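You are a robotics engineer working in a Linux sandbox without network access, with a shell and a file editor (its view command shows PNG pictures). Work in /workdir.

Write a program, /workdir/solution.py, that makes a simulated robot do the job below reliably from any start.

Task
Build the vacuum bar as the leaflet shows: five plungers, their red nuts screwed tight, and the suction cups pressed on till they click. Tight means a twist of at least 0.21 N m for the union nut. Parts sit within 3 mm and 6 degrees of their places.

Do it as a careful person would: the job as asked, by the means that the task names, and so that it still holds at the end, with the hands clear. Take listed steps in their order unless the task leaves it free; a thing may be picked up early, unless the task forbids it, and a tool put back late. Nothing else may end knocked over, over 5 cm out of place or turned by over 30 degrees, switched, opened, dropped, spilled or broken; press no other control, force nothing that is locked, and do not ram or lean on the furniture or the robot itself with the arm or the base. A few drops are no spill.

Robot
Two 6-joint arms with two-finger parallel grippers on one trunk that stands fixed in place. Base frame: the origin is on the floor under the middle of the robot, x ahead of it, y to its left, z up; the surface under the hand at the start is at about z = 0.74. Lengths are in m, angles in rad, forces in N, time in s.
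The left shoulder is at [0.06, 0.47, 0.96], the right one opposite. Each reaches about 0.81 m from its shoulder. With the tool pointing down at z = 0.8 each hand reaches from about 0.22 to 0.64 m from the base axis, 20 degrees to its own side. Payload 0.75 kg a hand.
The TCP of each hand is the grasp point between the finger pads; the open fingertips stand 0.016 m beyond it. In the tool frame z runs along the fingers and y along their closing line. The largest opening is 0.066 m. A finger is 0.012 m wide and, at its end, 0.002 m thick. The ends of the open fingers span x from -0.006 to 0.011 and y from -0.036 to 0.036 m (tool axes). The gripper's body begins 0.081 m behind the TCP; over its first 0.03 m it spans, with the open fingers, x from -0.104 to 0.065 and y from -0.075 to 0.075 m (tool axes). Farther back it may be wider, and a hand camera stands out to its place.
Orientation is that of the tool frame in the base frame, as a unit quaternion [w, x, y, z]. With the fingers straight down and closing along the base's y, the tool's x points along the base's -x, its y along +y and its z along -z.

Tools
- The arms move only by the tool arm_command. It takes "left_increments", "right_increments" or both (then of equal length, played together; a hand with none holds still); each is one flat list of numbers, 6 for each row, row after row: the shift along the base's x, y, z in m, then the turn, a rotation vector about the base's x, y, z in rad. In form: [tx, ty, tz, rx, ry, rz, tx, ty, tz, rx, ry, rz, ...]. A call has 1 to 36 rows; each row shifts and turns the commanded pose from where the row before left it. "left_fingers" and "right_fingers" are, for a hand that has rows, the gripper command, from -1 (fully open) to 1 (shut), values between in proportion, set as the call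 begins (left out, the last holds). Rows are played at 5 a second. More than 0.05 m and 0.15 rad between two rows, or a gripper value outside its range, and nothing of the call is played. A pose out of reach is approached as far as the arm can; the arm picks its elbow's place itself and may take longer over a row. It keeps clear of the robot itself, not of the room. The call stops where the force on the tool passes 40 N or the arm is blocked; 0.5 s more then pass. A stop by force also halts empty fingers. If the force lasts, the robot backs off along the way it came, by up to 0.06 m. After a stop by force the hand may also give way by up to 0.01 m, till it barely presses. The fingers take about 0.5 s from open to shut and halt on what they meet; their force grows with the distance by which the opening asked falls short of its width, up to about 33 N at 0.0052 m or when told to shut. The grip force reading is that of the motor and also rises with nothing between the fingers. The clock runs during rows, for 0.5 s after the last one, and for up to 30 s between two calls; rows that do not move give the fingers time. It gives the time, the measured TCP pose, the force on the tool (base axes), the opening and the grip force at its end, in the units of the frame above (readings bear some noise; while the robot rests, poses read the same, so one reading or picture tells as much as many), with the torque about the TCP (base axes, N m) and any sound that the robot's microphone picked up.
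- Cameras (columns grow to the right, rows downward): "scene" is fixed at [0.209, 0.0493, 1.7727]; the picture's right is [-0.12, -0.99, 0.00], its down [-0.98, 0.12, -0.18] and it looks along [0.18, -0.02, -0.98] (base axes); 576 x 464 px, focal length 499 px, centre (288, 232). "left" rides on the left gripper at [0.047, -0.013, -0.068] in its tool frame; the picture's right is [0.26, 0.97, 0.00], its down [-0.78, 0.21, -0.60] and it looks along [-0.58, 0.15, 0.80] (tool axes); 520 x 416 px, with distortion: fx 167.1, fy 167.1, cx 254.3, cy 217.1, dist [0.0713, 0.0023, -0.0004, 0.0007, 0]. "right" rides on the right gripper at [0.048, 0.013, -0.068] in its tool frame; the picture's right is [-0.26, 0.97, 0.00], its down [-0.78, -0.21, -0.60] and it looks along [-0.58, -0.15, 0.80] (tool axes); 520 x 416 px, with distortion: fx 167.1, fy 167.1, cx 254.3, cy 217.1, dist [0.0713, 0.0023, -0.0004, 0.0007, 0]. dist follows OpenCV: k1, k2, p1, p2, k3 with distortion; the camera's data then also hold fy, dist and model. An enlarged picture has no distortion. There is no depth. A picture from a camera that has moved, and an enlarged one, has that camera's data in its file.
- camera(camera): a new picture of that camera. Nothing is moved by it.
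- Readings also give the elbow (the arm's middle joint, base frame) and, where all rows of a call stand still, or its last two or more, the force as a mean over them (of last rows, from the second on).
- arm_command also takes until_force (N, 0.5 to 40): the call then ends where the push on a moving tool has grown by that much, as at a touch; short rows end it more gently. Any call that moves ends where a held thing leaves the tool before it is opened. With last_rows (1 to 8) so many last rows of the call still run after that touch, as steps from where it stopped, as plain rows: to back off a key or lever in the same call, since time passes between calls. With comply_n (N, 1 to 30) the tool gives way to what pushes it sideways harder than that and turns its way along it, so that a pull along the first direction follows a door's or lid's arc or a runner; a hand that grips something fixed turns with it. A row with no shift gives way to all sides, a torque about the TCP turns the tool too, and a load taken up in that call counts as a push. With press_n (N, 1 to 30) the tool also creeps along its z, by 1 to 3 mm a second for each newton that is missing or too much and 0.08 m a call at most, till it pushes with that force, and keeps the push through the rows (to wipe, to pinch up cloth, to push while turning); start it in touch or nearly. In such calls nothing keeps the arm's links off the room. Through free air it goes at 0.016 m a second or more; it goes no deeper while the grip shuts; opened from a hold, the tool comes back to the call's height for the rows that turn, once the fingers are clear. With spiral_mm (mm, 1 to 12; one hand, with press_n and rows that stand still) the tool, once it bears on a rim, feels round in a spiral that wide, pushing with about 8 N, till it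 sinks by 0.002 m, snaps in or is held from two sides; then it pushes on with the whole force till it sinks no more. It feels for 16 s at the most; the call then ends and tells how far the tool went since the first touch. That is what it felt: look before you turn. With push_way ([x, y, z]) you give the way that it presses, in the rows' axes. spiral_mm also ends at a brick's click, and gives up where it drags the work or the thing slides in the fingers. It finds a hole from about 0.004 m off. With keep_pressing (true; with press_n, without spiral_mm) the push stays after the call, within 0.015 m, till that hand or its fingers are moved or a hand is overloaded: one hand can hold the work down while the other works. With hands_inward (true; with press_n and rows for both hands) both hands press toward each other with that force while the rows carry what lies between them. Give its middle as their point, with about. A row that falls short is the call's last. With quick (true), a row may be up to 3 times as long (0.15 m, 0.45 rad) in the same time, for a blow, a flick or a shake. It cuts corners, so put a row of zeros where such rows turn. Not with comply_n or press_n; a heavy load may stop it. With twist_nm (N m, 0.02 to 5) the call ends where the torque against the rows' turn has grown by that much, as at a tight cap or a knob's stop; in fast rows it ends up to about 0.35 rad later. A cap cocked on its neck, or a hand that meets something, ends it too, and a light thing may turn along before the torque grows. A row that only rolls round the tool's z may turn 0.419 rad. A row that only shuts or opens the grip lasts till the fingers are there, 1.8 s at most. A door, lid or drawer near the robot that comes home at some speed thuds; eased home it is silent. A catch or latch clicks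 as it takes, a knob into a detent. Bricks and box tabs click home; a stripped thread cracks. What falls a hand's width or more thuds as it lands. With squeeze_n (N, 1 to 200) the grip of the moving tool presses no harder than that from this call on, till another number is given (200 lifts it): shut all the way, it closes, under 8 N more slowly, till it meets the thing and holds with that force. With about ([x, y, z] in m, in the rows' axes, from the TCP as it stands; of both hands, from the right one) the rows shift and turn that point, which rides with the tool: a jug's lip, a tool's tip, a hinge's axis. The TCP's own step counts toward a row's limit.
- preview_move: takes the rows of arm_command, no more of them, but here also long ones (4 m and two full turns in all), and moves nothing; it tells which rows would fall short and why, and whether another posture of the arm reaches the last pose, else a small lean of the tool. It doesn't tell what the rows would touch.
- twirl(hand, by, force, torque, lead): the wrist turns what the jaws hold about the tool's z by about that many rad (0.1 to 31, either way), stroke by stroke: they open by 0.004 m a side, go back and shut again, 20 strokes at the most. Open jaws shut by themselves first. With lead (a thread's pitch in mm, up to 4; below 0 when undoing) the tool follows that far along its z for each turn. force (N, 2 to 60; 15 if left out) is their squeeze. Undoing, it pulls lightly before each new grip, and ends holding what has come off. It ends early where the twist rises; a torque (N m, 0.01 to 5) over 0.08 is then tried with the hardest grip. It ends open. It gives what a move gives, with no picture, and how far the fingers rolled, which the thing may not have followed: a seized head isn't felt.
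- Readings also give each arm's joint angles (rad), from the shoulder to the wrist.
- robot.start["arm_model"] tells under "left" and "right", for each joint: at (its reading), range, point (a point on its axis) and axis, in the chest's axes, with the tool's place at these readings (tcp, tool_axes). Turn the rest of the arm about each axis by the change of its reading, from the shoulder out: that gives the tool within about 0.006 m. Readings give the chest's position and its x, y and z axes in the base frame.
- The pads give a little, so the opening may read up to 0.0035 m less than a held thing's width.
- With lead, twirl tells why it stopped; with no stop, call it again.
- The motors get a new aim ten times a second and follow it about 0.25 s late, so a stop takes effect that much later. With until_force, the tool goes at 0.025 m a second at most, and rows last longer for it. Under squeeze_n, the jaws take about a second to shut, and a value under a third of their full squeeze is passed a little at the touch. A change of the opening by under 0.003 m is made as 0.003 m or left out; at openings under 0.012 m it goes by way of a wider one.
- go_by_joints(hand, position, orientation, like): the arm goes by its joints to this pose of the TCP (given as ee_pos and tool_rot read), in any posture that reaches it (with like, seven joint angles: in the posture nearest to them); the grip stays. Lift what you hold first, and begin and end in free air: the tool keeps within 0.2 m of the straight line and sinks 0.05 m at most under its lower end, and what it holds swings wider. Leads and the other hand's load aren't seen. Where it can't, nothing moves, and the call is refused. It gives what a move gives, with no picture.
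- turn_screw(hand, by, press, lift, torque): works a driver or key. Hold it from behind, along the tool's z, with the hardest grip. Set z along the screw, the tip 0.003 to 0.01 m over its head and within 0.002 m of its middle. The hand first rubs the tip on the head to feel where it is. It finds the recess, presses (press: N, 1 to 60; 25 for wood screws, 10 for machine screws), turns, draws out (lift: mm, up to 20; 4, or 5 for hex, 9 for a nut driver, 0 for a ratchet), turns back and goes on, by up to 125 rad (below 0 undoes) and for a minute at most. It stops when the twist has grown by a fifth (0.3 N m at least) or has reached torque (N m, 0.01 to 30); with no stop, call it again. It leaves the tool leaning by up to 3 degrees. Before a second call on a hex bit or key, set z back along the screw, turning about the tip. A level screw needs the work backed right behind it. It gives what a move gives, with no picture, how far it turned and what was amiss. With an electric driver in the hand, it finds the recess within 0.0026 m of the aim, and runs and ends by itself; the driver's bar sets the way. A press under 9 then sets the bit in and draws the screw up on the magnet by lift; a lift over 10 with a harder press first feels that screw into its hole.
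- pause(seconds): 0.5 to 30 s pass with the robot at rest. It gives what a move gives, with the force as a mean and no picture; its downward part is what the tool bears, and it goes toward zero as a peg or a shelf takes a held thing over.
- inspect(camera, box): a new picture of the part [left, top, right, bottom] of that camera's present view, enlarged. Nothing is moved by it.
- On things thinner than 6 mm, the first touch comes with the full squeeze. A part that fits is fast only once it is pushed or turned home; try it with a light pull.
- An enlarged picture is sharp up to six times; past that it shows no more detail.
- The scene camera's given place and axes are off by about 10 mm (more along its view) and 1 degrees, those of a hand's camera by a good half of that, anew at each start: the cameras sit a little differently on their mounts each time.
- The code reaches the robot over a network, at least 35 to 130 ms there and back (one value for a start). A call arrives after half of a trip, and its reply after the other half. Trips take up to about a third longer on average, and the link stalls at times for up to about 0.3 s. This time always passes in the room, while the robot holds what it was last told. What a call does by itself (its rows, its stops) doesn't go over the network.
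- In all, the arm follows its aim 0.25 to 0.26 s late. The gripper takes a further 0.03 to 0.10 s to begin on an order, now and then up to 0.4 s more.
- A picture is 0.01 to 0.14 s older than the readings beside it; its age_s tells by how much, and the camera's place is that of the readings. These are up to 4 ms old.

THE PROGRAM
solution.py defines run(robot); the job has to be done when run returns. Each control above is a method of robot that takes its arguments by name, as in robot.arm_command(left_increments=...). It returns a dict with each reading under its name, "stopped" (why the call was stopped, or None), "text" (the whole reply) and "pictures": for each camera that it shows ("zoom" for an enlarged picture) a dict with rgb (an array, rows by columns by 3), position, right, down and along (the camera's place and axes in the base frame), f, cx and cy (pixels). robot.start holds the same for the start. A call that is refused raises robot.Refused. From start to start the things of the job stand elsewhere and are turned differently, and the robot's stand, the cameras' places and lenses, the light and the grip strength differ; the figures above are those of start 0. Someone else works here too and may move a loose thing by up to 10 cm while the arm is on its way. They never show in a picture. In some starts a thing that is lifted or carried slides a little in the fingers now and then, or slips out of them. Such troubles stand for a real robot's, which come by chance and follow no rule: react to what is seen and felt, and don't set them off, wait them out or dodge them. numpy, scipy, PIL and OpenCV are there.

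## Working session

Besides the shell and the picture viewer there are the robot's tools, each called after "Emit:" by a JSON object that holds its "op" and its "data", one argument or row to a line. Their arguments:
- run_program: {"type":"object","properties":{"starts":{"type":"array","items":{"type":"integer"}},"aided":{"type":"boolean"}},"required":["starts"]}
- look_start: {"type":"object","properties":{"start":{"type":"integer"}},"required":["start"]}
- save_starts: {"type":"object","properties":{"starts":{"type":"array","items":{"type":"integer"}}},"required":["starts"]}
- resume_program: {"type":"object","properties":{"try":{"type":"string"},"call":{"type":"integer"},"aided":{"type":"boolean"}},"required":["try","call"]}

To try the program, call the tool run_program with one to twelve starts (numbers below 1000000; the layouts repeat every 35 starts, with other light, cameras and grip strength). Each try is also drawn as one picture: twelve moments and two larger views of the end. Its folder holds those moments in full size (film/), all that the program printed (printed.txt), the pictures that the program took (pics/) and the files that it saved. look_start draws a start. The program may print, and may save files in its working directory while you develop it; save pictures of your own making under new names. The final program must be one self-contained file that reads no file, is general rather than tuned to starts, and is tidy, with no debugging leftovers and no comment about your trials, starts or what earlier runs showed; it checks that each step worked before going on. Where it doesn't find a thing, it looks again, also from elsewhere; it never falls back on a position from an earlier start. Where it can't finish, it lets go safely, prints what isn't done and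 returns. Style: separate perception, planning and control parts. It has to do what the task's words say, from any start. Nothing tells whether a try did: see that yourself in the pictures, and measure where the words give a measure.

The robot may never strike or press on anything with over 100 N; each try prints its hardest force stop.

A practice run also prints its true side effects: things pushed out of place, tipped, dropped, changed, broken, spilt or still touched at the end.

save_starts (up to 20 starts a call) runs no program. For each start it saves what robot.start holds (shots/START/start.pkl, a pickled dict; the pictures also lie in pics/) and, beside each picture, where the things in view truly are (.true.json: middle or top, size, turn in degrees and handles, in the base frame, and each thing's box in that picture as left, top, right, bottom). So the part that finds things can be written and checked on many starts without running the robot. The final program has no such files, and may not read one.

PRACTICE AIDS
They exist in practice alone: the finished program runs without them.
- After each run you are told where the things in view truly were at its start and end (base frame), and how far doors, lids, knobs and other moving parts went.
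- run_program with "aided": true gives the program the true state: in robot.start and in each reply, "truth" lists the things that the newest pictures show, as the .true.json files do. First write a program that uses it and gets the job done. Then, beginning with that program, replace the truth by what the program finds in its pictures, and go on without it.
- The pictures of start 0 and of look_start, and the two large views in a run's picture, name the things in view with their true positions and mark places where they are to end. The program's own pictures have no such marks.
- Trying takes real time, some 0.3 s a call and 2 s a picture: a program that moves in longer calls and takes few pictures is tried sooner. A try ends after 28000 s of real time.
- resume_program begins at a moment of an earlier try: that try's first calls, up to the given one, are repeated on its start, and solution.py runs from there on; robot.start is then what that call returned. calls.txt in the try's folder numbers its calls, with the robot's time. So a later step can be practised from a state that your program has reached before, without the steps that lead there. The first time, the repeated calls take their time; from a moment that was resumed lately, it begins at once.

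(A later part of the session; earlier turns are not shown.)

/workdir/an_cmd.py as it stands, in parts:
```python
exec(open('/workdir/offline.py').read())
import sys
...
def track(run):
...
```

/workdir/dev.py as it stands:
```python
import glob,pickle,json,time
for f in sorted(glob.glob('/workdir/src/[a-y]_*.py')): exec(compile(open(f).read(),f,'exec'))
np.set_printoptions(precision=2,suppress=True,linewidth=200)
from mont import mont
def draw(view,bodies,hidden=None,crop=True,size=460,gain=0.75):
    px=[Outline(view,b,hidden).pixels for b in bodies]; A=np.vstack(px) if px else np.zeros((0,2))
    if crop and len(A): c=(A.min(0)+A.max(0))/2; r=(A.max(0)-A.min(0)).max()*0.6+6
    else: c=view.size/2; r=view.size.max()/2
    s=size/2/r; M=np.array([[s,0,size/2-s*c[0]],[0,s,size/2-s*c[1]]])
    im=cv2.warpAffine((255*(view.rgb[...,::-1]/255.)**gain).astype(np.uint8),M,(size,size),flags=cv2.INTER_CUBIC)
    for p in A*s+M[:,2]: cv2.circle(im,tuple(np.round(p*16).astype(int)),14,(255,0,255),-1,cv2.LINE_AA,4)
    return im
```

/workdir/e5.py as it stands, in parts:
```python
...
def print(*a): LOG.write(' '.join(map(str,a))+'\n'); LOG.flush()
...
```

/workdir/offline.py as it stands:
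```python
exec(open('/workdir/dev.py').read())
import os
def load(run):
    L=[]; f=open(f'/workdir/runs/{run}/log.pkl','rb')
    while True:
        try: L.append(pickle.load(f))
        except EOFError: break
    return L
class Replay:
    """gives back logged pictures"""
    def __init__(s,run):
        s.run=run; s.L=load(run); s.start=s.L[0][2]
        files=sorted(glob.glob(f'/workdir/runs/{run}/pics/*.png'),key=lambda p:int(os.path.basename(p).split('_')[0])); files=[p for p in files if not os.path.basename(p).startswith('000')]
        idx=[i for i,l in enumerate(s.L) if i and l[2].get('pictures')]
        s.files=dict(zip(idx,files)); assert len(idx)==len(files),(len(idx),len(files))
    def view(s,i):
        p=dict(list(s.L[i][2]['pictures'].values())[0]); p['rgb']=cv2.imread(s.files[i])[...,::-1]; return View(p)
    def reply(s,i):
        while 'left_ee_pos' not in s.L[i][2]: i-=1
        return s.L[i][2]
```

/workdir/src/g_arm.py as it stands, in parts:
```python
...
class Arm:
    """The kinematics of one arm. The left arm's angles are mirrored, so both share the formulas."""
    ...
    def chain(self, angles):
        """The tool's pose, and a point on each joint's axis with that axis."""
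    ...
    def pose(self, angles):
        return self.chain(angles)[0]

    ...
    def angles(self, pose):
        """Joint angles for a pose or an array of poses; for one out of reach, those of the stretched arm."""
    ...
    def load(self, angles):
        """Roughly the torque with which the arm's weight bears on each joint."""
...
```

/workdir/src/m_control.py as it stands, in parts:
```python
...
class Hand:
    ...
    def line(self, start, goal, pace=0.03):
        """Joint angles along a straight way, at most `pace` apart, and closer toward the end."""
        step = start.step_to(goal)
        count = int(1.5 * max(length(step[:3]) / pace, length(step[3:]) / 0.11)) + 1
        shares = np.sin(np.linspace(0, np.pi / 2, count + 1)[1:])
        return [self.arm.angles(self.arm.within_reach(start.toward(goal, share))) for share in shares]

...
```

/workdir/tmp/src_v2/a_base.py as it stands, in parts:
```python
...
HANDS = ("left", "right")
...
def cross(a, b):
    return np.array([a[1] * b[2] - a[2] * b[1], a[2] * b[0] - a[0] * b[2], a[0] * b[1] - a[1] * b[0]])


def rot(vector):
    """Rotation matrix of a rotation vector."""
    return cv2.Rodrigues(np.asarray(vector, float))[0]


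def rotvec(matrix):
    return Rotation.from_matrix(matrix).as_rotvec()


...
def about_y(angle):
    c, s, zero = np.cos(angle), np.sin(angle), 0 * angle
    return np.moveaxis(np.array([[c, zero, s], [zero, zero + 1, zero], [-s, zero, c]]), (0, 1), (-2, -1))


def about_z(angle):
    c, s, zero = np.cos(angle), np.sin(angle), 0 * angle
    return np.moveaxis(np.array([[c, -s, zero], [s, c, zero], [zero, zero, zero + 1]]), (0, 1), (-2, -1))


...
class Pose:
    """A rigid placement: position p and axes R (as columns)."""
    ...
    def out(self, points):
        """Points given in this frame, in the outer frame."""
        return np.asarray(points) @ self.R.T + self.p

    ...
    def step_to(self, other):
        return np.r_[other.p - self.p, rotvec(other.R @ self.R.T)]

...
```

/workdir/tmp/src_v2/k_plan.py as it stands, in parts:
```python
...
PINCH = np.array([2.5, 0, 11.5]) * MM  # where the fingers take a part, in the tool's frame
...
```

View /workdir/runs/016_start4/film.png

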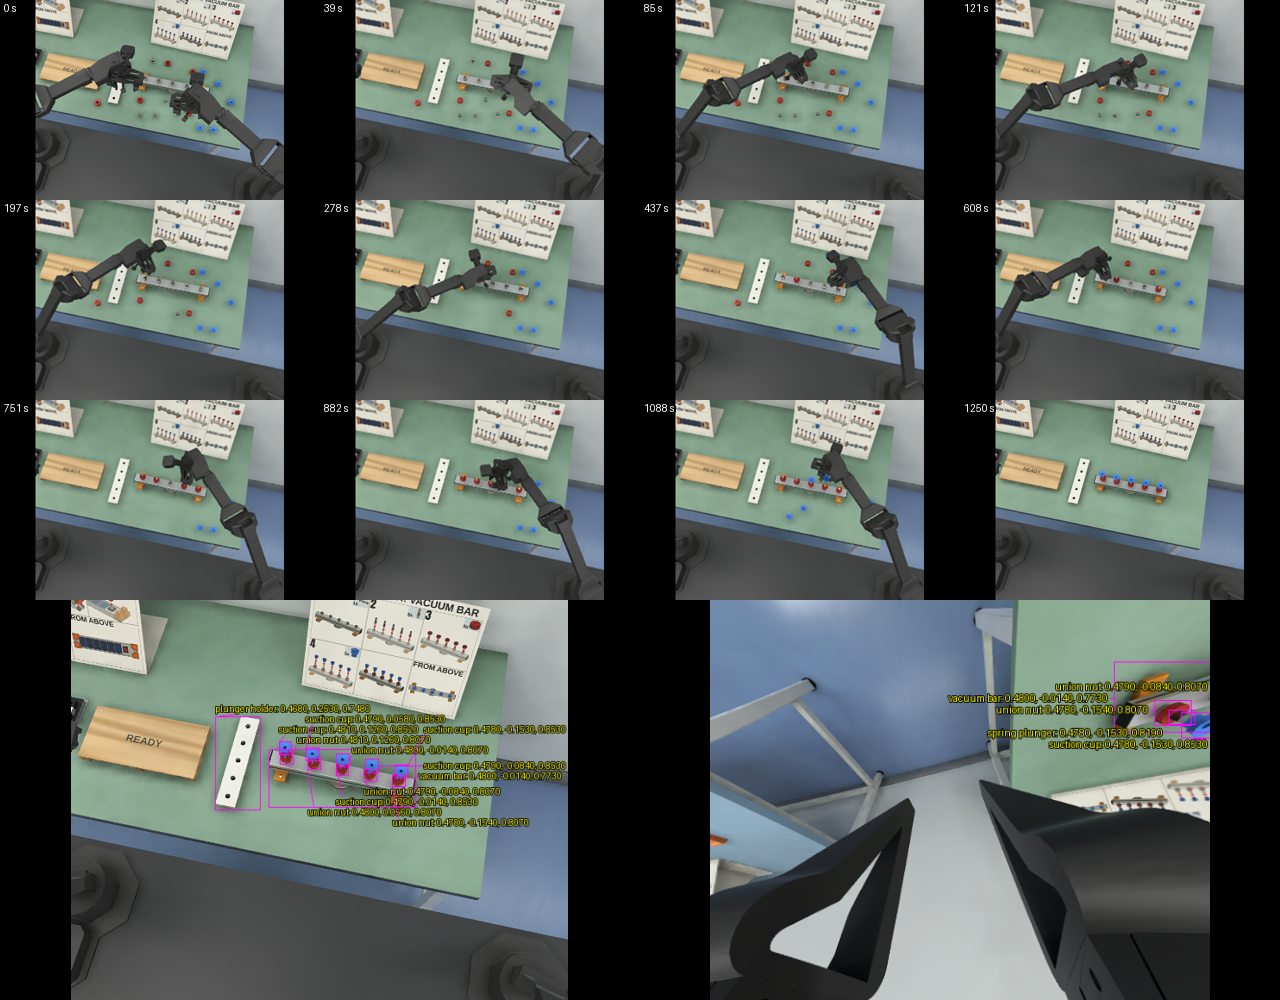

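```bash
cd /workdir && for s in 0 9 3; do echo == $s; grep -n "MISHAP" runs/016_start$s/out.txt | head -8 | cut -c1-130; done; awk '/tighten/{f=1} f' runs/016_start0/out.txt | head -75 | cut -c1-165
```

```text
== 0
338:[211] l.tighten(Fit(nut,2,15.6),Body(nut,[4.3 0.0 18.3],[-14.8 -0.0 -55.3]),arr(30,)) MISHAP a nut isn't seen on its socket
356:[217] l.tighten(Fit(nut,2,14.9),Body(nut,[4.3 0.0 18.3],[-14.8 -0.0 -55.3]),arr(30,)) MISHAP a nut isn't seen on its socket
374:[223] l.tighten(Fit(nut,2,14.9),Body(nut,[4.3 0.0 18.3],[-14.8 -0.0 -55.3]),arr(30,)) MISHAP a nut isn't seen on its socket
392:[229] l.tighten(Fit(nut,2,14.9),Body(nut,[4.3 0.0 18.3],[-14.8 -0.0 -55.3]),arr(30,)) MISHAP a nut isn't seen on its socket
410:[235] l.tighten(Fit(nut,2,14.9),Body(nut,[4.3 0.0 18.3],[-14.8 -0.0 -55.3]),arr(30,)) MISHAP a nut isn't seen on its socket
428:[241] l.tighten(Fit(nut,2,14.9),Body(nut,[4.3 0.0 18.3],[-14.8 -0.0 -55.3]),arr(30,)) MISHAP a nut isn't seen on its socket
446:[247] l.tighten(Fit(nut,2,14.9),Body(nut,[4.3 0.0 18.3],[-14.8 -0.0 -55.3]),arr(30,)) MISHAP a nut isn't seen on its socket
464:[253] l.tighten(Fit(nut,2,14.9),Body(nut,[4.3 0.0 18.3],[-14.8 -0.0 -55.3]),arr(30,)) MISHAP a nut isn't seen on its socket
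== 9
325:[255]   r.line_up(Fit(plunger,0,1.8),.,0.05975) MISHAP lost sight of a plunger or of the part above it
326:[255] r.fit(Fit(nut,0,12.5)) MISHAP lost sight of a plunger or of the part above it
363:[276]   r.line_up(Fit(plunger,0,1.8),.,0.05975) MISHAP lost sight of a plunger or of the part above it
364:[276] r.fit(Fit(nut,0,12.5)) MISHAP lost sight of a plunger or of the part above it
570:[416] r.tighten(Fit(nut,0,16.2),Body(nut,[7.0 0.0 16.9],[-36.8 -0.0 -43.9]),arr(21,)) MISHAP a nut isn't seen on its socket
588:[422] r.tighten(Fit(nut,0,12.5),Body(nut,[6.5 0.0 17.2],[-32.9 -0.0 -46.9]),arr(21,)) MISHAP a nut isn't seen on its socket
606:[428] r.tighten(Fit(nut,0,12.5),Body(nut,[6.5 0.0 17.2],[-32.9 -0.0 -46.9]),arr(21,)) MISHAP a nut isn't seen on its socket
624:[434] r.tighten(Fit(nut,0,12.5),Body(nut,[6.5 0.0 17.2],[-32.9 -0.0 -46.9]),arr(21,)) MISHAP a nut isn't seen on its socket
== 3
152:[145]   r.line_up(Fit(socket,0,0.0),.,0.018) MISHAP lost sight of a socket or of the part above it
153:[145] r.fit(Fit(plunger,0,1.8)) MISHAP lost sight of a socket or of the part above it
167:[154] r.set_down(Body(plunger,[418.9 38.0 750.2],[-57.0 0.0 -5.6])) MISHAP a plunger isn't where it was
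168:[154]  .recover() MISHAP a plunger isn't where it was
238:[198] l.pick(Part(plunger),-0.8727) MISHAP a plunger isn't where it was
731:[524] r.tighten(Fit(nut,0,16.0),Body(nut,[7.4 0.0 16.4],[-40.5 -0.0 -40.5]),arr(14,)) MISHAP a nut isn't seen on its socket
749:[530] r.tighten(Fit(nut,0,12.5),Body(nut,[7.0 0.0 16.9],[-36.8 -0.0 -43.9]),arr(14,)) MISHAP a nut isn't seen on its socket
767:[536] r.tighten(Fit(nut,0,12.5),Body(nut,[7.0 0.0 16.9],[-36.8 -0.0 -43.9]),arr(14,)) MISHAP a nut isn't seen on its socket
[186] l.tighten(Fit(nut,2,15.6),Body(nut,[4.3 0.0 18.3],[-14.8 -0.0 -55.3]),arr(30,))
[187]   . l t271 n29 p [445.7 9.7 825.1] az 115 F [1.0 -1.3 3.4] T 0.02 gap 42.5   lag [3.3 0.1 -1.3]  
[187]   l.check_seat(Fit(nut,2,15.6))
[188]     sight Fit(plunger,2,1.8) True 0.63/0.49 rel [3.4 4.3 -35.0] chg [1.0 0.5 0.8]
[188]     l.seat_of(Fit(nut,2,15.6),0.0125,0.0445) -> (0.01562,1.032e-08) 0.74/0.86
[188]   check_seat -> (0.01562,1.032e-08) 
[189]   . l t273 n3 p [451.1 17.7 807.5] az 115 F [-8.6 12.3 0.8] T -0.03 gap 42.5   lag [2.2 3.2 -3.0]  
[190]   . l t274 n1 p [447.4 13.8 815.4] az 115 F [9.0 -12.7 -3.9] T 0.00 gap 42.5   lag [3.3 0.4 -1.1]  
[191]   . l t275 n1 p [447.8 13.5 809.2] az 115 F [-5.8 7.4 1.5] T 0.02 gap 42.5   lag [3.3 0.4 -1.1]  
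[192]   . l t276 n3 p [447.9 12.2 809.7] az 115 F [-10.6 13.7 2.4] T -0.00 gap 27.9   lag [3.4 1.2 -0.5]  {'squeeze_n': 200}
[193]   . l t281 n19 p [446.9 12.4 807.5] az -31 F [-12.1 11.2 0.3] T -0.13 gap 27.9   lag [3.4 1.2 -0.5]  {'twist_nm': 0.4}
[194]   . l t282 n3 p [449.9 15.8 806.8] az -30 F [5.4 -4.2 2.4] T -0.06 gap 41.9   lag [3.4 1.2 -0.5]  
[195]   . l t283 n1 p [448.7 12.7 821.3] az -30 F [14.9 -13.3 -2.3] T 0.00 gap 41.9   lag [3.4 1.2 -0.5]  
[196]   . l t287 n19 p [450.2 11.9 837.6] az 115 F [-10.3 13.4 0.2] T -0.01 gap 41.9   lag [3.4 1.2 -0.5]  
[196]   l.check_seat(Fit(nut,2,15.6))
[197]     sight Fit(plunger,2,1.8) True 0.66/0.50 rel [-2.1 2.3 -48.4] chg [-0.6 0.2 -0.1]
[197]     l.seat_of(Fit(nut,2,15.6),0.0125,0.0445) -> (0.01485,6.588e-09) 0.71/0.85
[197]   check_seat -> (0.01485,6.588e-09) 
[198]   . l t290 n5 p [448.4 12.0 812.5] az 115 F [0.9 -1.2 2.9] T 0.00 gap 41.9   lag [3.4 1.2 -0.5]  
[199]   . l t290 n1 p [447.1 14.4 814.2] az 115 F [5.8 -6.6 -2.9] T 0.01 gap 41.9   lag [2.0 2.0 -2.6]  
[200]   . l t291 n1 p [446.7 15.6 807.5] az 115 F [-5.5 7.0 0.9] T 0.01 gap 41.9   lag [2.0 2.0 -2.6]  
[201]   . l t292 n1 p [448.5 15.6 814.4] az 115 F [0.1 -0.5 -3.8] T -0.01 gap 41.9   lag [3.3 2.3 -1.2]  
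[202]   . l t293 n1 p [448.7 13.7 808.0] az 115 F [-7.4 10.5 0.5] T -0.02 gap 41.9   lag [3.3 2.3 -1.2]  
[203]   . l t294 n3 p [448.7 13.9 806.6] az 115 F [-6.3 9.7 0.4] T -0.01 gap 27.9   lag [2.8 2.2 -0.2]  {'squeeze_n': 200}
[204]   . l t299 n19 p [449.4 21.5 807.2] az -30 F [-15.7 15.6 -11.9] T 0.03 gap 27.9   lag [2.8 2.2 -0.2]  {'twist_nm': 0.4}
[205]   . l t300 n3 p [449.9 19.8 807.7] az -30 F [6.1 -6.0 -2.7] T 0.04 gap 41.9   lag [2.8 2.2 -0.2]  
[206]   . l t301 n1 p [447.8 17.4 815.8] az -30 F [1.5 -1.6 -4.0] T -0.06 gap 41.9   lag [2.8 2.2 -0.2]  
[207]   . l t306 n19 p [448.3 12.8 837.2] az 115 F [-9.0 13.0 -0.5] T -0.00 gap 41.9   lag [2.8 2.2 -0.2]  
[207]   l.check_seat(Fit(nut,2,14.9))
[208]     sight Fit(plunger,2,1.8) False 0.24/0.60 rel [-0.1 1.4 -47.9] chg [0.0 0.0 0.0]
[208]     l.seat_of(Fit(nut,2,14.9),0.0125,0.0445) -> None 0.26/0.82
[209]     . l t307 n2 p [448.7 13.4 870.0] az 114 F [0.9 -0.9 -4.5] T 0.03 gap 41.9   lag [2.8 2.2 -0.2]  
[210]     sight Fit(plunger,2,1.8) False 0.27/0.60 rel [-0.6 0.9 -80.7] chg [0.0 0.0 0.0]
[210]     l.seat_of(Fit(nut,2,14.9),0.0125,0.0445) -> None 0.22/0.94
[211]     . l t309 n2 p [449.4 13.0 907.2] az 114 F [-1.8 2.1 -3.9] T 0.02 gap 41.9   lag [2.8 2.2 -0.2]  
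[211] l.tighten(Fit(nut,2,15.6),Body(nut,[4.3 0.0 18.3],[-14.8 -0.0 -55.3]),arr(30,)) MISHAP a nut isn't seen on its socket
[211] l.get_clear()
[212]   . l t310 n3 p [449.9 12.3 909.1] az 114 F [10.7 -13.8 0.3] T 0.02 gap 41.9   lag [2.8 2.2 -0.2]  
[212] r.get_clear()
[212]  .recover() -> None 
[212] CHECKPOINT t 310 [1, 1, 2, 1, 1]
[212]  .search(.) -> True 
[212]  .strokes(Fit(nut,2,14.9)) -> (left,Body(nut,[4.3 0.0 18.3],[-14.8 -0.0 -55.3]),arr(30,)) 
[212] r.park()
[212] l.tighten(Fit(nut,2,14.9),Body(nut,[4.3 0.0 18.3],[-14.8 -0.0 -55.3]),arr(30,))
[213]   . l t312 n5 p [448.0 13.0 824.6] az 115 F [1.2 -1.3 2.7] T 0.01 gap 41.9   lag [2.8 2.2 -0.2]  
[213]   l.check_seat(Fit(nut,2,14.9))
[214]     sight Fit(plunger,2,1.8) False 0.25/0.61 rel [0.1 1.3 -35.3] chg [0.0 0.0 0.0]
[214]     l.seat_of(Fit(nut,2,14.9),0.0125,0.0445) -> None 0.26/0.93
[215]     . l t314 n2 p [449.1 14.5 854.4] az 115 F [0.6 -1.1 -4.9] T 0.02 gap 41.9   lag [2.2 2.8 -2.4]  
[216]     sight Fit(plunger,2,1.8) False 0.28/0.62 rel [-0.9 -0.3 -65.1] chg [0.0 0.0 0.0]
[216]     l.seat_of(Fit(nut,2,14.9),0.0125,0.0445) -> None 0.24/0.93
[217]     . l t315 n2 p [448.6 17.4 883.2] az 115 F [5.4 -7.3 -3.4] T -0.01 gap 41.9   lag [2.2 2.8 -2.4]  
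[217] l.tighten(Fit(nut,2,14.9),Body(nut,[4.3 0.0 18.3],[-14.8 -0.0 -55.3]),arr(30,)) MISHAP a nut isn't seen on its socket
[217] l.get_clear()
[218]   . l t316 n3 p [448.6 18.5 889.5] az 115 F [2.0 -3.1 -4.6] T 0.01 gap 41.9   lag [2.2 2.8 -2.4]  
[218] r.get_clear()
[218]  .recover() -> None 
[218] CHECKPOINT t 316 [1, 1, 2, 1, 1]
[218]  .search(.) -> True 
[218]  .strokes(Fit(nut,2,14.9)) -> (left,Body(nut,[4.3 0.0 18.3],[-14.8 -0.0 -55.3]),arr(30,)) 
[218] r.park()
[218] l.tighten(Fit(nut,2,14.9),Body(nut,[4.3 0.0 18.3],[-14.8 -0.0 -55.3]),arr(30,))
[219]   . l t318 n5 p [448.8 13.4 822.5] az 115 F [1.4 -1.1 3.1] T -0.04 gap 41.9   lag [2.2 2.8 -2.4]  
[219]   l.check_seat(Fit(nut,2,14.9))
[220]     sight Fit(plunger,2,1.8) False 0.25/0.58 rel [-0.7 0.8 -33.2] chg [0.0 0.0 0.0]
[220]     l.seat_of(Fit(nut,2,14.9),0.0125,0.0445) -> None 0.31/0.74
[221]     . l t320 n2 p [448.8 14.9 852.3] az 115 F [1.8 -1.9 -4.0] T 0.02 gap 41.9   lag [1.5 2.8 -3.1]  
[222]     sight Fit(plunger,2,1.8) False 0.25/0.58 rel [-0.7 -0.7 -63.0] chg [0.0 0.0 0.0]
[222]     l.seat_of(Fit(nut,2,14.9),0.0125,0.0445) -> None 0.35/0.84
[223]     . l t321 n2 p [447.4 17.2 880.6] az 115 F [1.9 -1.1 -4.9] T -0.00 gap 41.9   lag [1.5 2.8 -3.1]  
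[223] l.tighten(Fit(nut,2,14.9),Body(nut,[4.3 0.0 18.3],[-14.8 -0.0 -55.3]),arr(30,)) MISHAP a nut isn't seen on its socket
[223] l.get_clear()
[224]   . l t322 n3 p [446.4 18.5 890.6] az 115 F [1.3 -0.2 -4.2] T 0.05 gap 41.9   lag [1.5 2.8 -3.1]  
[224] r.get_clear()
```

```bash
cd /workdir && cat > an_j.py <<'EOF'
exec(open('/workdir/an_cmd.py').read().split("if __name__")[0])
import sys
def data(runs):
    D=[]
    for run in runs:
        T=track(run); last={}; dead=set()
        for s in T:
            n=s['n']
            if s['reset']: dead.add(n)
            if n in dead: continue
            if n in last:
                p=last[n]; C=p['C']; path=[s['arm'].angles(C)]
                for row in s['rows']:
                    C=Pose(C.p+row[:3],rot(row[3:])@C.R); path.append(s['arm'].angles(C))
                s['path']=np.array(path); s['p']=p; s['run']=run; D.append(s)
            last[n]=s
    return D
if __name__=='__main__':
    D=data(['014_start0','014_start7','016_start0','016_start4','016_start9','016_start3'])
    print(len(D))
    pickle.dump([dict(run=s['run'],i=s['i'],n=s['n'],q=s['q'],q0=s['p']['q'],eq=s['eq'],eq0=s['p']['eq'],path=s['path'],kw=s['kw'],gap=s['r'][s['n']+'_finger_gap'],load=s['arm'].load(s['q']),z=s['M'].p[2],
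       tau=(lambda t,pts,ax: np.cross(ax,t.p-pts)@s['r'][s['n']+'_contact_force']+ax@s['r'][s['n']+'_wrist_torque'])(*s['arm'].chain(s['q']))) for s in D],open('tmp/joint.pkl','wb'))
EOF
./py an_j.py; python3 -c "import matplotlib; print(matplotlib.__version__)"
```

```text
1931Traceback (most recent call last):
  File "<string>", line 1, in <module>
    import matplotlib; print(matplotlib.__version__)
    ^^^^^^^^^^^^^^^^^
ModuleNotFoundError: No module named 'matplotlib'
```

```bash
cd /workdir && cat > plot.py <<'EOF'
import numpy as np, cv2
COL=[(200,60,0),(0,0,220),(0,150,0),(160,0,160),(0,150,200),(90,90,90),(200,160,0),(0,80,120)]
def scatter(x,y,c=None,xr=None,yr=None,title='',size=(400,260),line=False):
    x,y=np.asarray(x,float),np.asarray(y,float); W,H=size; im=np.full((H,W,3),255,np.uint8)
    xr=xr or (x.min(),x.max()); yr=yr or (y.min(),y.max())
    P=np.c_[(np.clip(x,*xr)-xr[0])/(xr[1]-xr[0])*(W-10)+5,H-5-(np.clip(y,*yr)-yr[0])/(yr[1]-yr[0])*(H-10)].astype(int)
    for k in range(5):
        v=yr[0]+(yr[1]-yr[0])*k/4; r=int(H-5-k/4*(H-10)); cv2.line(im,(0,r),(W,r),(220,220,220)); cv2.putText(im,'%.3g'%v,(0,max(r-2,22)),0,.35,(0,0,0))
        v=xr[0]+(xr[1]-xr[0])*k/4; r=int(5+k/4*(W-10)); cv2.line(im,(r,0),(r,H),(220,220,220)); cv2.putText(im,'%.3g'%v,(min(r,W-25),H-14),0,.35,(0,0,0))
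    for k,p in enumerate(P):
        cv2.circle(im,tuple(map(int,p)),1,COL[(0 if c is None else c[k])%8],-1)
        if line and k and (c is None or c[k]==c[k-1]): cv2.line(im,tuple(map(int,P[k-1])),tuple(map(int,p)),COL[(0 if c is None else c[k])%8])
    cv2.putText(im,title,(40,11),0,.42,(0,0,0)); return im
def grid(ims,cols,out):
    ims=ims+[ims[0]*0+255]*(-len(ims)%cols); cv2.imwrite(out,np.vstack([np.hstack(ims[i:i+cols]) for i in range(0,len(ims),cols)]))
EOF
cat > an_j2.py <<'EOF'
import pickle, numpy as np
from plot import *
D=pickle.load(open('tmp/joint.pkl','rb'))
runs=sorted({d['run'] for d in D})
free=[d for d in D if not d['kw'].get('twist_nm') and d['gap']>0.033 and len(d['path'])<8 and 'squeeze_n' not in d['kw']]
ims=[]
for j in range(6):
    ims.append(scatter([(d['q']-d['q0'])[j]*1e3 for d in free],[d['eq'][j]*1e3 for d in free],[runs.index(d['run']) for d in free],(-30,30),(-30,30) if j in (1,2,4) else (-15,15),'j%d lag vs moved'%(j+1)))
for j in range(6):
    ims.append(scatter([d['eq'][j]*1e3 for d in free],[d['tau'][j] for d in free],[runs.index(d['run']) for d in free],(-30,30),None,'j%d tau vs lag'%(j+1)))
grid(ims,3,'tmp/j.png')
EOF
./py an_j2.py
```

```text
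(no output)
```

View /workdir/tmp/j.png

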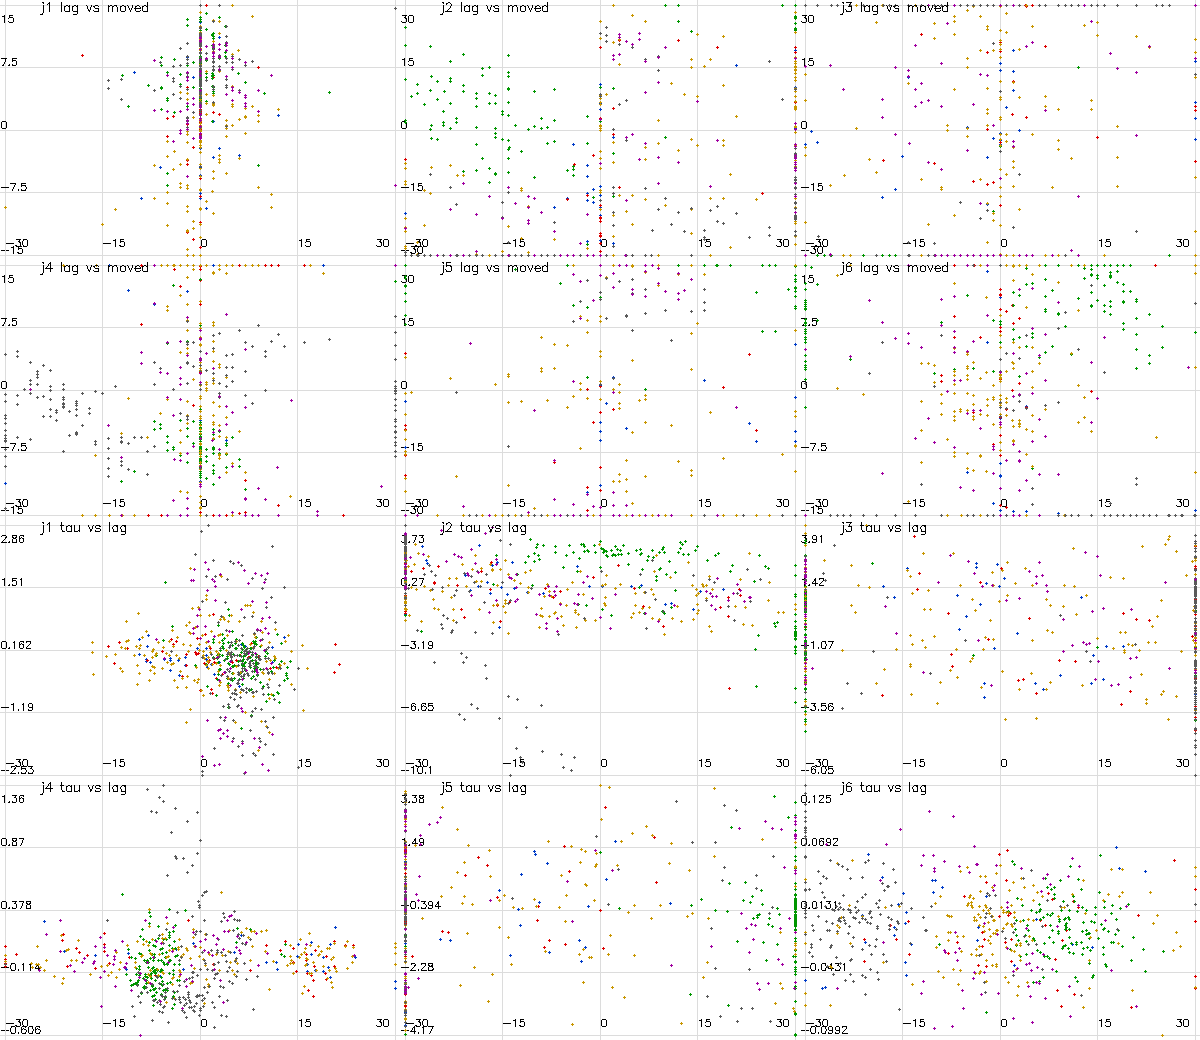

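```bash
cd /workdir && cat > an_j3.py <<'EOF'
exec(open('/workdir/an_cmd.py').read().split("if __name__")[0])
from plot import *
ims=[]
for run,n in (('016_start0','left'),('016_start4','left'),('016_start4','right'),('016_start9','right')):
    T=[s for s in track(run) if s['n']==n]
    print(run,n,[ (s['i'],s['r']['stopped'] and s['r']['stopped'][:50]) for s in T if s['reset']])
    T=[s for s in T if not s['reset']]
    x=np.arange(len(T)); E=np.array([s['M'].step_to(s['C']) for s in T])*1e3; Er=np.array([s['e'] for s in T])*1e3
    Et=np.array([s['M'].R.T@s['M'].step_to(s['C'])[3:] for s in T])*1e3
    F=np.array([s['arm'].pose(s['q']).step_to(s['M']) for s in T])*1e3
    print(' FK->ee',F.mean(0).round(1),F.std(0).round(1))
    c=np.repeat([0,1,2],len(T)); X3=np.tile(x,3)
    ims+=[scatter(X3,Er[:,:3].T.ravel(),c,None,(-24,24),run+n+' pos rad(b) tan(r) z(g)'),scatter(X3,Er[:,3:].T.ravel(),c,None,(-60,60),'rot radial axes'),scatter(X3,Et.T.ravel(),c,None,(-60,60),'rot tool axes')]
grid(ims,3,'tmp/j.png')
EOF
./py an_j3.py
```

```text
016_start0 left []
 FK->ee [-0.   0.1 -0.  -0.1 -0.8  0.7] [0.3 0.3 0.4 1.2 1.1 1.2]
016_start4 left []
 FK->ee [ 0.  -0.1  0.2 -0.4 -0.3  0.7] [0.3 0.3 0.4 1.3 1.2 1.1]
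016_start4 right []
 FK->ee [ 0.1  0.1  0.2  0.4 -0.2 -0.8] [0.3 0.3 0.4 1.2 1.4 1.2]
016_start9 right []
 FK->ee [ 0.   0.1 -0.   0.8 -0.1 -0.6] [0.3 0.3 0.4 1.1 1.3 1.2]
```

View /workdir/tmp/j.png

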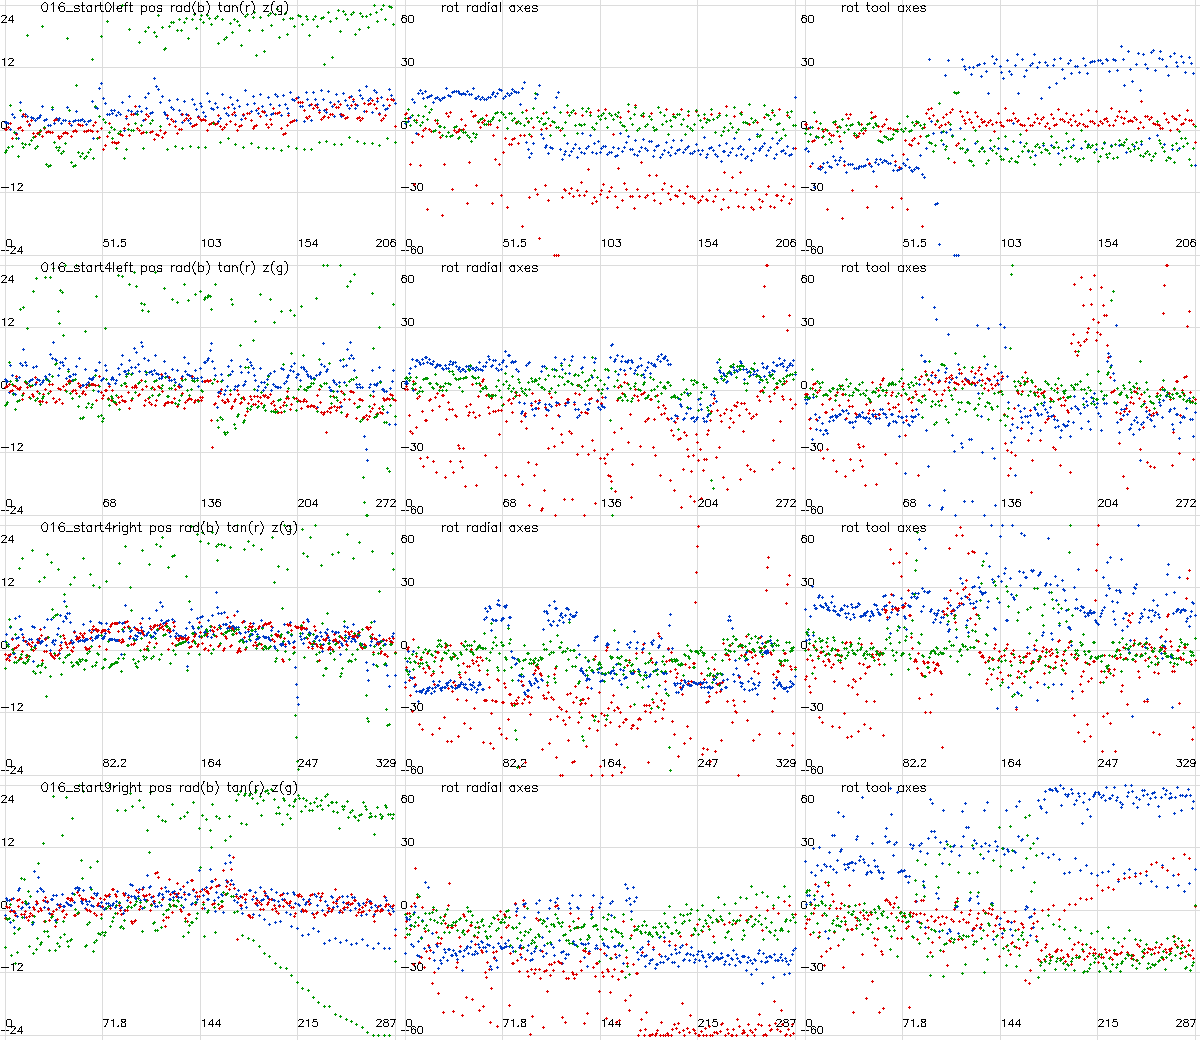

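```bash
cd /workdir && python3 - <<'EOF'
s=open('an_j.py').read()
s=s.replace("tau=(lambda t,pts,ax: np.cross(ax,t.p-pts)@s['r'][s['n']+'_contact_force']+ax@s['r'][s['n']+'_wrist_torque'])(*s['arm'].chain(s['q'])))","tau=tau(s),tau0=tau(s['p']),qm=s['arm'].angles(s['M']),qm0=s['arm'].angles(s['p']['M']),span=s['span'])")
s=s.replace("def data(","def tau(s):\n    t,pts,ax=s['arm'].chain(s['q']); return -(np.cross(ax,t.p-pts)@s['r'][s['n']+'_contact_force']+ax@s['r'][s['n']+'_wrist_torque'])\ndef data(")
open('an_j.py','w').write(s)
EOF
./py an_j.py; cat > an_j2.py <<'EOF'
import pickle, numpy as np
from plot import *
D=pickle.load(open('tmp/joint.pkl','rb'))
runs=sorted({d['run'] for d in D})
free=[d for d in D if not d['kw'].get('twist_nm') and d['gap']>0.033 and 'squeeze_n' not in d['kw'] and not (d['run']=='016_start9' and d['i']>410) and not (d['run']=='016_start3' and d['i']>520)]
small=[d for d in D if np.abs(d['q']-d['q0']).max()<0.08 and d['span']<0.58]
ims=[]
for j in range(6):
    x=np.array([(d['eq']-d['eq0'])[j]*1e3 for d in small]); y=np.array([(d['tau']-d['tau0'])[j] for d in small]); ok=np.abs(x)<60
    k=(x*y)[ok].sum()/(x*x)[ok].sum(); k2=(y*y)[ok].sum()/(x*y)[ok].sum(); print(j+1,'K %.0f..%.0f'%(k*1e3,k2*1e3),'res mrad %.1f'%np.std((x-y/k2)[ok]))
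    ims.append(scatter(x,y,[runs.index(d['run']) for d in small],(-40,40),None,'j%d dtau vs dlag'%(j+1)))
for j in range(6):
    ims.append(scatter([(d['q']-d['q0'])[j]*1e3 for d in free if len(d['path'])<8],[d['tau'][j] for d in free if len(d['path'])<8],[runs.index(d['run']) for d in free if len(d['path'])<8],(-40,40),[(-1.2,1.2),(-4,4),(-4,4),(-.6,.6),(-2,2),(-.12,.12)][j],'j%d tau vs moved'%(j+1)))
grid(ims,3,'tmp/j.png')
EOF
./py an_j2.py
```

```text
1931
1 K 50..1009 res mrad 2.8
2 K 61..258 res mrad 13.1
3 K 153..568 res mrad 6.7
4 K 8..217 res mrad 3.9
5 K 14..5266 res mrad 6.0
6 K 4..20 res mrad 5.4
```

View /workdir/tmp/j.png

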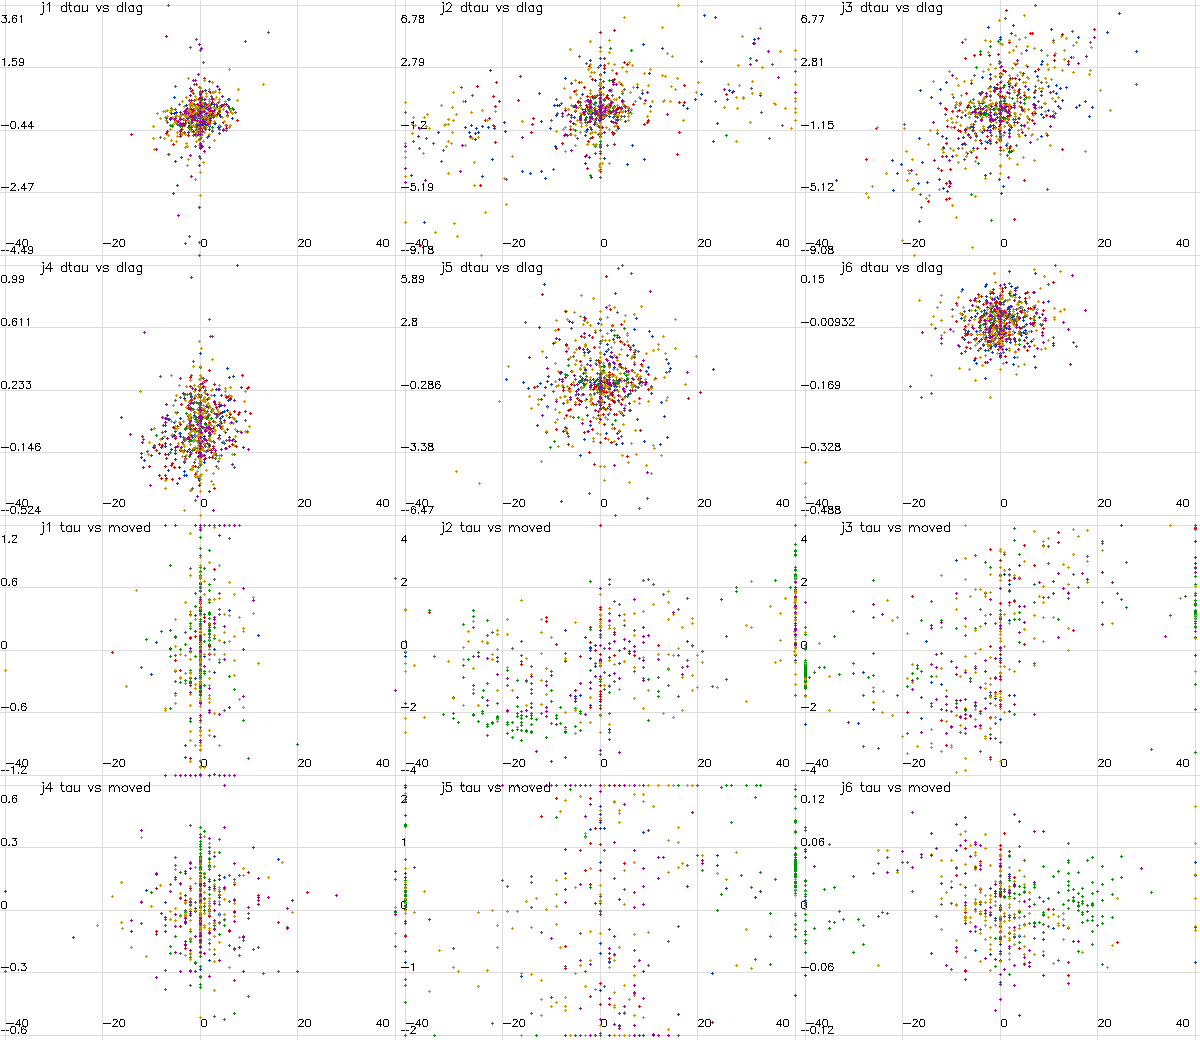

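```bash
cd /workdir && cat > an_j4.py <<'EOF'
exec(open('/workdir/offline.py').read())
from plot import *
D=pickle.load(open('tmp/joint.pkl','rb'))
runs=sorted({d['run'] for d in D})
arms={n:Arm(load('016_start0')[0][2],n) for n in HANDS}
def isfree(d): return not d['kw'].get('twist_nm') and (d['gap']>0.033 or d['z']>0.875) and 'squeeze_n' not in d['kw'] and not (d['run']=='016_start9' and d['i']>410) and not (d['run']=='016_start3' and d['i']>520)
def lags(b,j):
    st={}; out=[]
    for d in D:
        k=d['run'],d['n']; l=l0=st.get(k,0)
        for s in np.diff(np.unwrap(d['path'][:,j])): l=min(max(l+s,-b),b)
        st[k]=l; out.append((l0,l))
    return np.array(out)
prev={}; ok=[]
for d in D:
    k=d['run'],d['n']; ok.append(isfree(d) and prev.get(k,False) and len(d['path'])<9 and np.abs(d['q']-d['q0']).max()<0.35); prev[k]=isfree(d)
ok=np.array(ok); print(ok.sum())
DE=np.array([(d['path'][-1]-d['qm'])-(d['path'][0]-d['qm0']) for d in D])
ims=[]; RES=[]
for j in range(6):
    bs=np.arange(0,26,1.)*1e-3; r=[]
    for b in bs:
        L=lags(b,j); r.append(np.mean(np.abs((DE[:,j]-(L[:,1]-L[:,0]))[ok])))
    b=bs[np.argmin(r)]; L=lags(b,j); res=DE[:,j]-(L[:,1]-L[:,0]); RES.append(res)
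    print(j+1,'band %.0f'%(b*1e3),'mean abs %.2f (none %.2f)'%(min(r)*1e3,r[0]*1e3),[ '%.1f'%(np.mean(np.abs(res[ok&np.array([d['run']==x for d in D])]))*1e3) for x in runs])
    da=np.array([d['path'][-1,j]-d['path'][0,j] for d in D]); c=np.array([runs.index(d['run']) for d in D])
    R=max(3*b*1e3,15)
    ims.append(scatter(((L[:,0]+da)*1e3)[ok],((DE[:,j]+L[:,0])*1e3)[ok],c[ok],(-2*R,2*R),(-R,R),'j%d lag after vs (lag before + aim step)'%(j+1)))
RES=np.array(RES).T
def tip(d,dq):
    a=arms[d['n']]; return about_z(d['q'][0]).T@(a.pose(d['q']+dq).out(PINCH)-a.pose(d['q']).out(PINCH))
T=np.array([tip(d,r) for d,r,o in zip(D,RES,ok) if o])*1e3; print('tip res std',T.std(0),'median abs',np.median(np.abs(T),0))
grid(ims,3,'tmp/j.png')
EOF
./py an_j4.py
```

```text
529
1 band 2 mean abs 1.48 (none 2.35) ['1.6', '1.2', '1.1', '1.3', '1.8', '1.7']
2 band 18 mean abs 5.39 (none 19.63) ['4.4', '3.3', '7.0', '4.2', '5.8', '4.1']
3 band 7 mean abs 8.17 (none 11.00) ['7.0', '5.2', '13.0', '6.3', '6.8', '6.5']
4 band 3 mean abs 2.82 (none 3.27) ['2.1', '2.4', '1.7', '5.2', '2.8', '3.4']
5 band 3 mean abs 6.14 (none 6.79) ['5.1', '4.1', '8.4', '5.0', '5.9', '5.1']
6 band 2 mean abs 3.86 (none 4.21) ['2.6', '2.8', '3.1', '6.5', '3.8', '4.5']
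tip res std [1.43 1.15 3.36] median abs [0.79 0.57 1.53]
```

View /workdir/tmp/j.png

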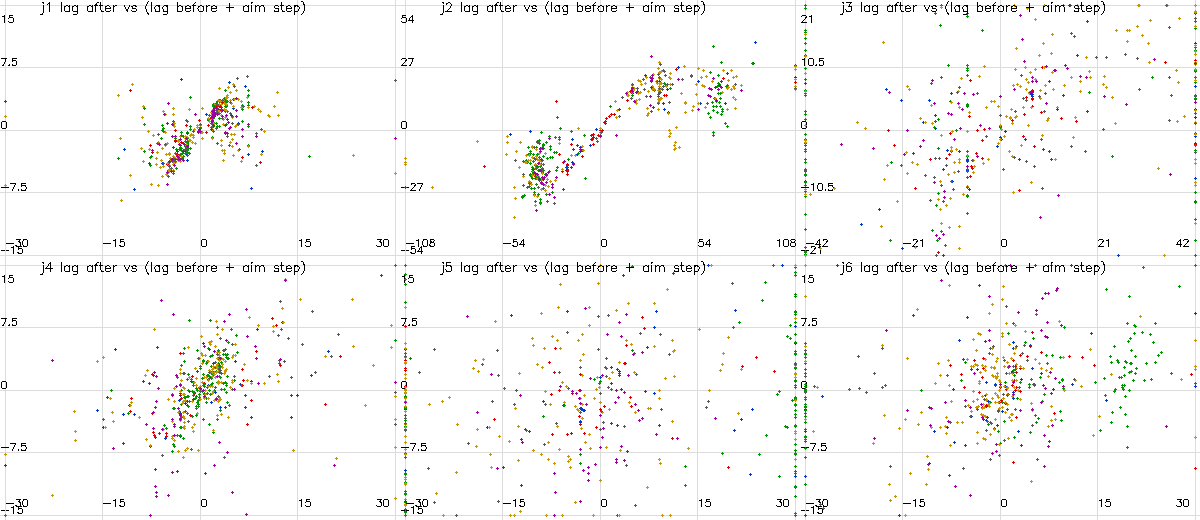

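```bash
cd /workdir && cat > an_j5.py <<'EOF'
exec(open('/workdir/offline.py').read())
def quat(q): return Rotation.from_quat(np.r_[q[1:],q[0]]).as_matrix()
np.set_printoptions(formatter={'float':lambda v:'%5.1f'%v})
for run,n,a in (('016_start0','left',213),('016_start9','right',420),('016_start3','right',530)):
    L=load(run)
    for dec in (9,5,4,3):
        C=Pose(L[0][2][n+'_ee_pos'],quat(L[0][2][n+'_tool_rot'])); out=[]
        for i,(name,kw,r) in enumerate(L):
            if name=='arm_command' and n+'_increments' in kw:
                for row in np.round(np.reshape(kw[n+'_increments'],(-1,6)),dec): C=Pose(C.p+row[:3],rot(row[3:])@C.R)
                if i>a and kw[n+'_increments'][2]>0.01: out.append(Pose(r[n+'_ee_pos'],quat(r[n+'_tool_rot'])).step_to(C)*1e3)
        out=np.array(out); k=len(out)//4; print(run,dec,out[:k].mean(0),'drift',out[-k:].mean(0)-out[:k].mean(0))
for n in range(0,20,2):
    s=pickle.load(open(f'shots/{n}/start.pkl','rb'))
    print(n,[(np.array(s[h+'_ee_pos'])*1e3,rotvec(quat(s[h+'_tool_rot'])@about_y(np.pi).T)*1e3) for h in HANDS])
EOF
./py an_j5.py | sed 's/array//g'
```

```text
016_start0 9 [  4.0  -2.6  20.6 -29.1 -11.6   5.4] drift [  3.2   0.3   1.6  -3.8  -2.3  -2.4]
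016_start0 5 [  3.9  -2.6  20.6 -29.1 -11.6   5.3] drift [  3.2   0.2   1.6  -3.9  -2.3  -2.4]
016_start0 4 [  2.8  -2.8  20.4 -28.9 -11.9   4.7] drift [  0.2  -0.5   0.4  -4.0  -1.4  -2.4]
016_start0 3 [  2.5   5.6  13.6 -38.4 -12.5  -1.4] drift [ -0.2   7.1  -8.5   2.7  -6.6  -5.6]
016_start9 9 [  1.7   2.5  22.0  20.9 -61.5  -9.8] drift [ -0.5  -1.8  -3.5  -0.3   3.5   1.2]
016_start9 5 [  1.7   2.6  22.0  20.9 -61.5  -9.8] drift [ -0.4  -1.7  -3.5  -0.3   3.5   1.2]
016_start9 4 [  3.9   2.6  22.1  19.4 -64.2  -8.8] drift [  0.5   1.0  -1.9  -1.5   3.3   1.9]
016_start9 3 [  7.9  -4.7  32.3  14.2 -70.2 -22.6] drift [ -3.1   8.2 -12.9 -11.4  11.2   7.9]
016_start3 9 [ -7.1  12.5  15.2   4.8 -48.6 -689.3] drift [ -2.0   0.0  -3.7   0.9   5.6   0.6]
016_start3 5 [ -7.0  12.6  15.2   4.8 -48.6 -689.4] drift [ -2.0   0.1  -3.6   0.9   5.6   0.6]
016_start3 4 [ -6.5  10.6  14.3   4.0 -47.3 -689.1] drift [ -0.7  -0.5  -4.0  -0.1   6.2   0.7]
016_start3 3 [ -0.7  10.9   2.3  22.3 -39.9 -660.3] drift [ -5.0   3.1 -15.3  17.5  16.7  15.3]
0 [(([330.5, 124.5, 1041.0]), ([ 14.0,   8.0,  -2.0])), (([312.0, -165.4, 1049.8]), ([-12.0,  10.0,   4.0]))]
2 [(([343.9,  76.9, 1017.5]), ([ 14.0,  10.0,  -6.0])), (([447.0, -359.9, 1000.6]), ([ -6.0,  14.0,   2.0]))]
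4 [(([324.0, 139.9, 1057.2]), ([ 10.0,  10.0,  -4.0])), (([264.7, -114.8, 1065.4]), ([-14.0,   8.0,   4.0]))]
6 [(([312.7, 164.7, 1102.6]), ([ 10.0,  10.0,  -2.0])), (([393.1, -137.9, 972.3]), ([-10.0,   8.0,   4.0]))]
8 [(([320.1, 149.2, 1052.7]), ([ 14.0,   8.0,  -4.0])), (([335.2, -108.0, 1025.0]), ([-12.0,  10.0,   4.0]))]
10 [(([338.0, 101.4, 1027.2]), ([ 12.0,   8.0,  -4.0])), (([330.6, -123.8, 1054.4]), ([-14.0,   8.0,   4.0]))]
12 [(([270.2, 101.3, 1057.2]), ([ 12.0,   8.0,  -6.0])), (([373.8, -247.2, 1014.1]), ([ -8.0,  10.0,   4.0]))]
14 [(([365.3, 291.8, 1029.5]), ([  8.0,  12.0,  -2.0])), (([351.3, -23.3, 970.6]), ([-16.0,   8.0,   6.0]))]
16 [(([264.3, 117.7, 1068.8]), ([ 12.0,   6.0,  -2.0])), (([334.0, -109.5, 994.6]), ([-12.0,  12.0,   4.0]))]
18 [(([272.3,  97.3, 1068.2]), ([ 14.0,   8.0,  -2.0])), (([328.5, -128.4, 1033.6]), ([-14.0,  10.0,   4.0]))]
```

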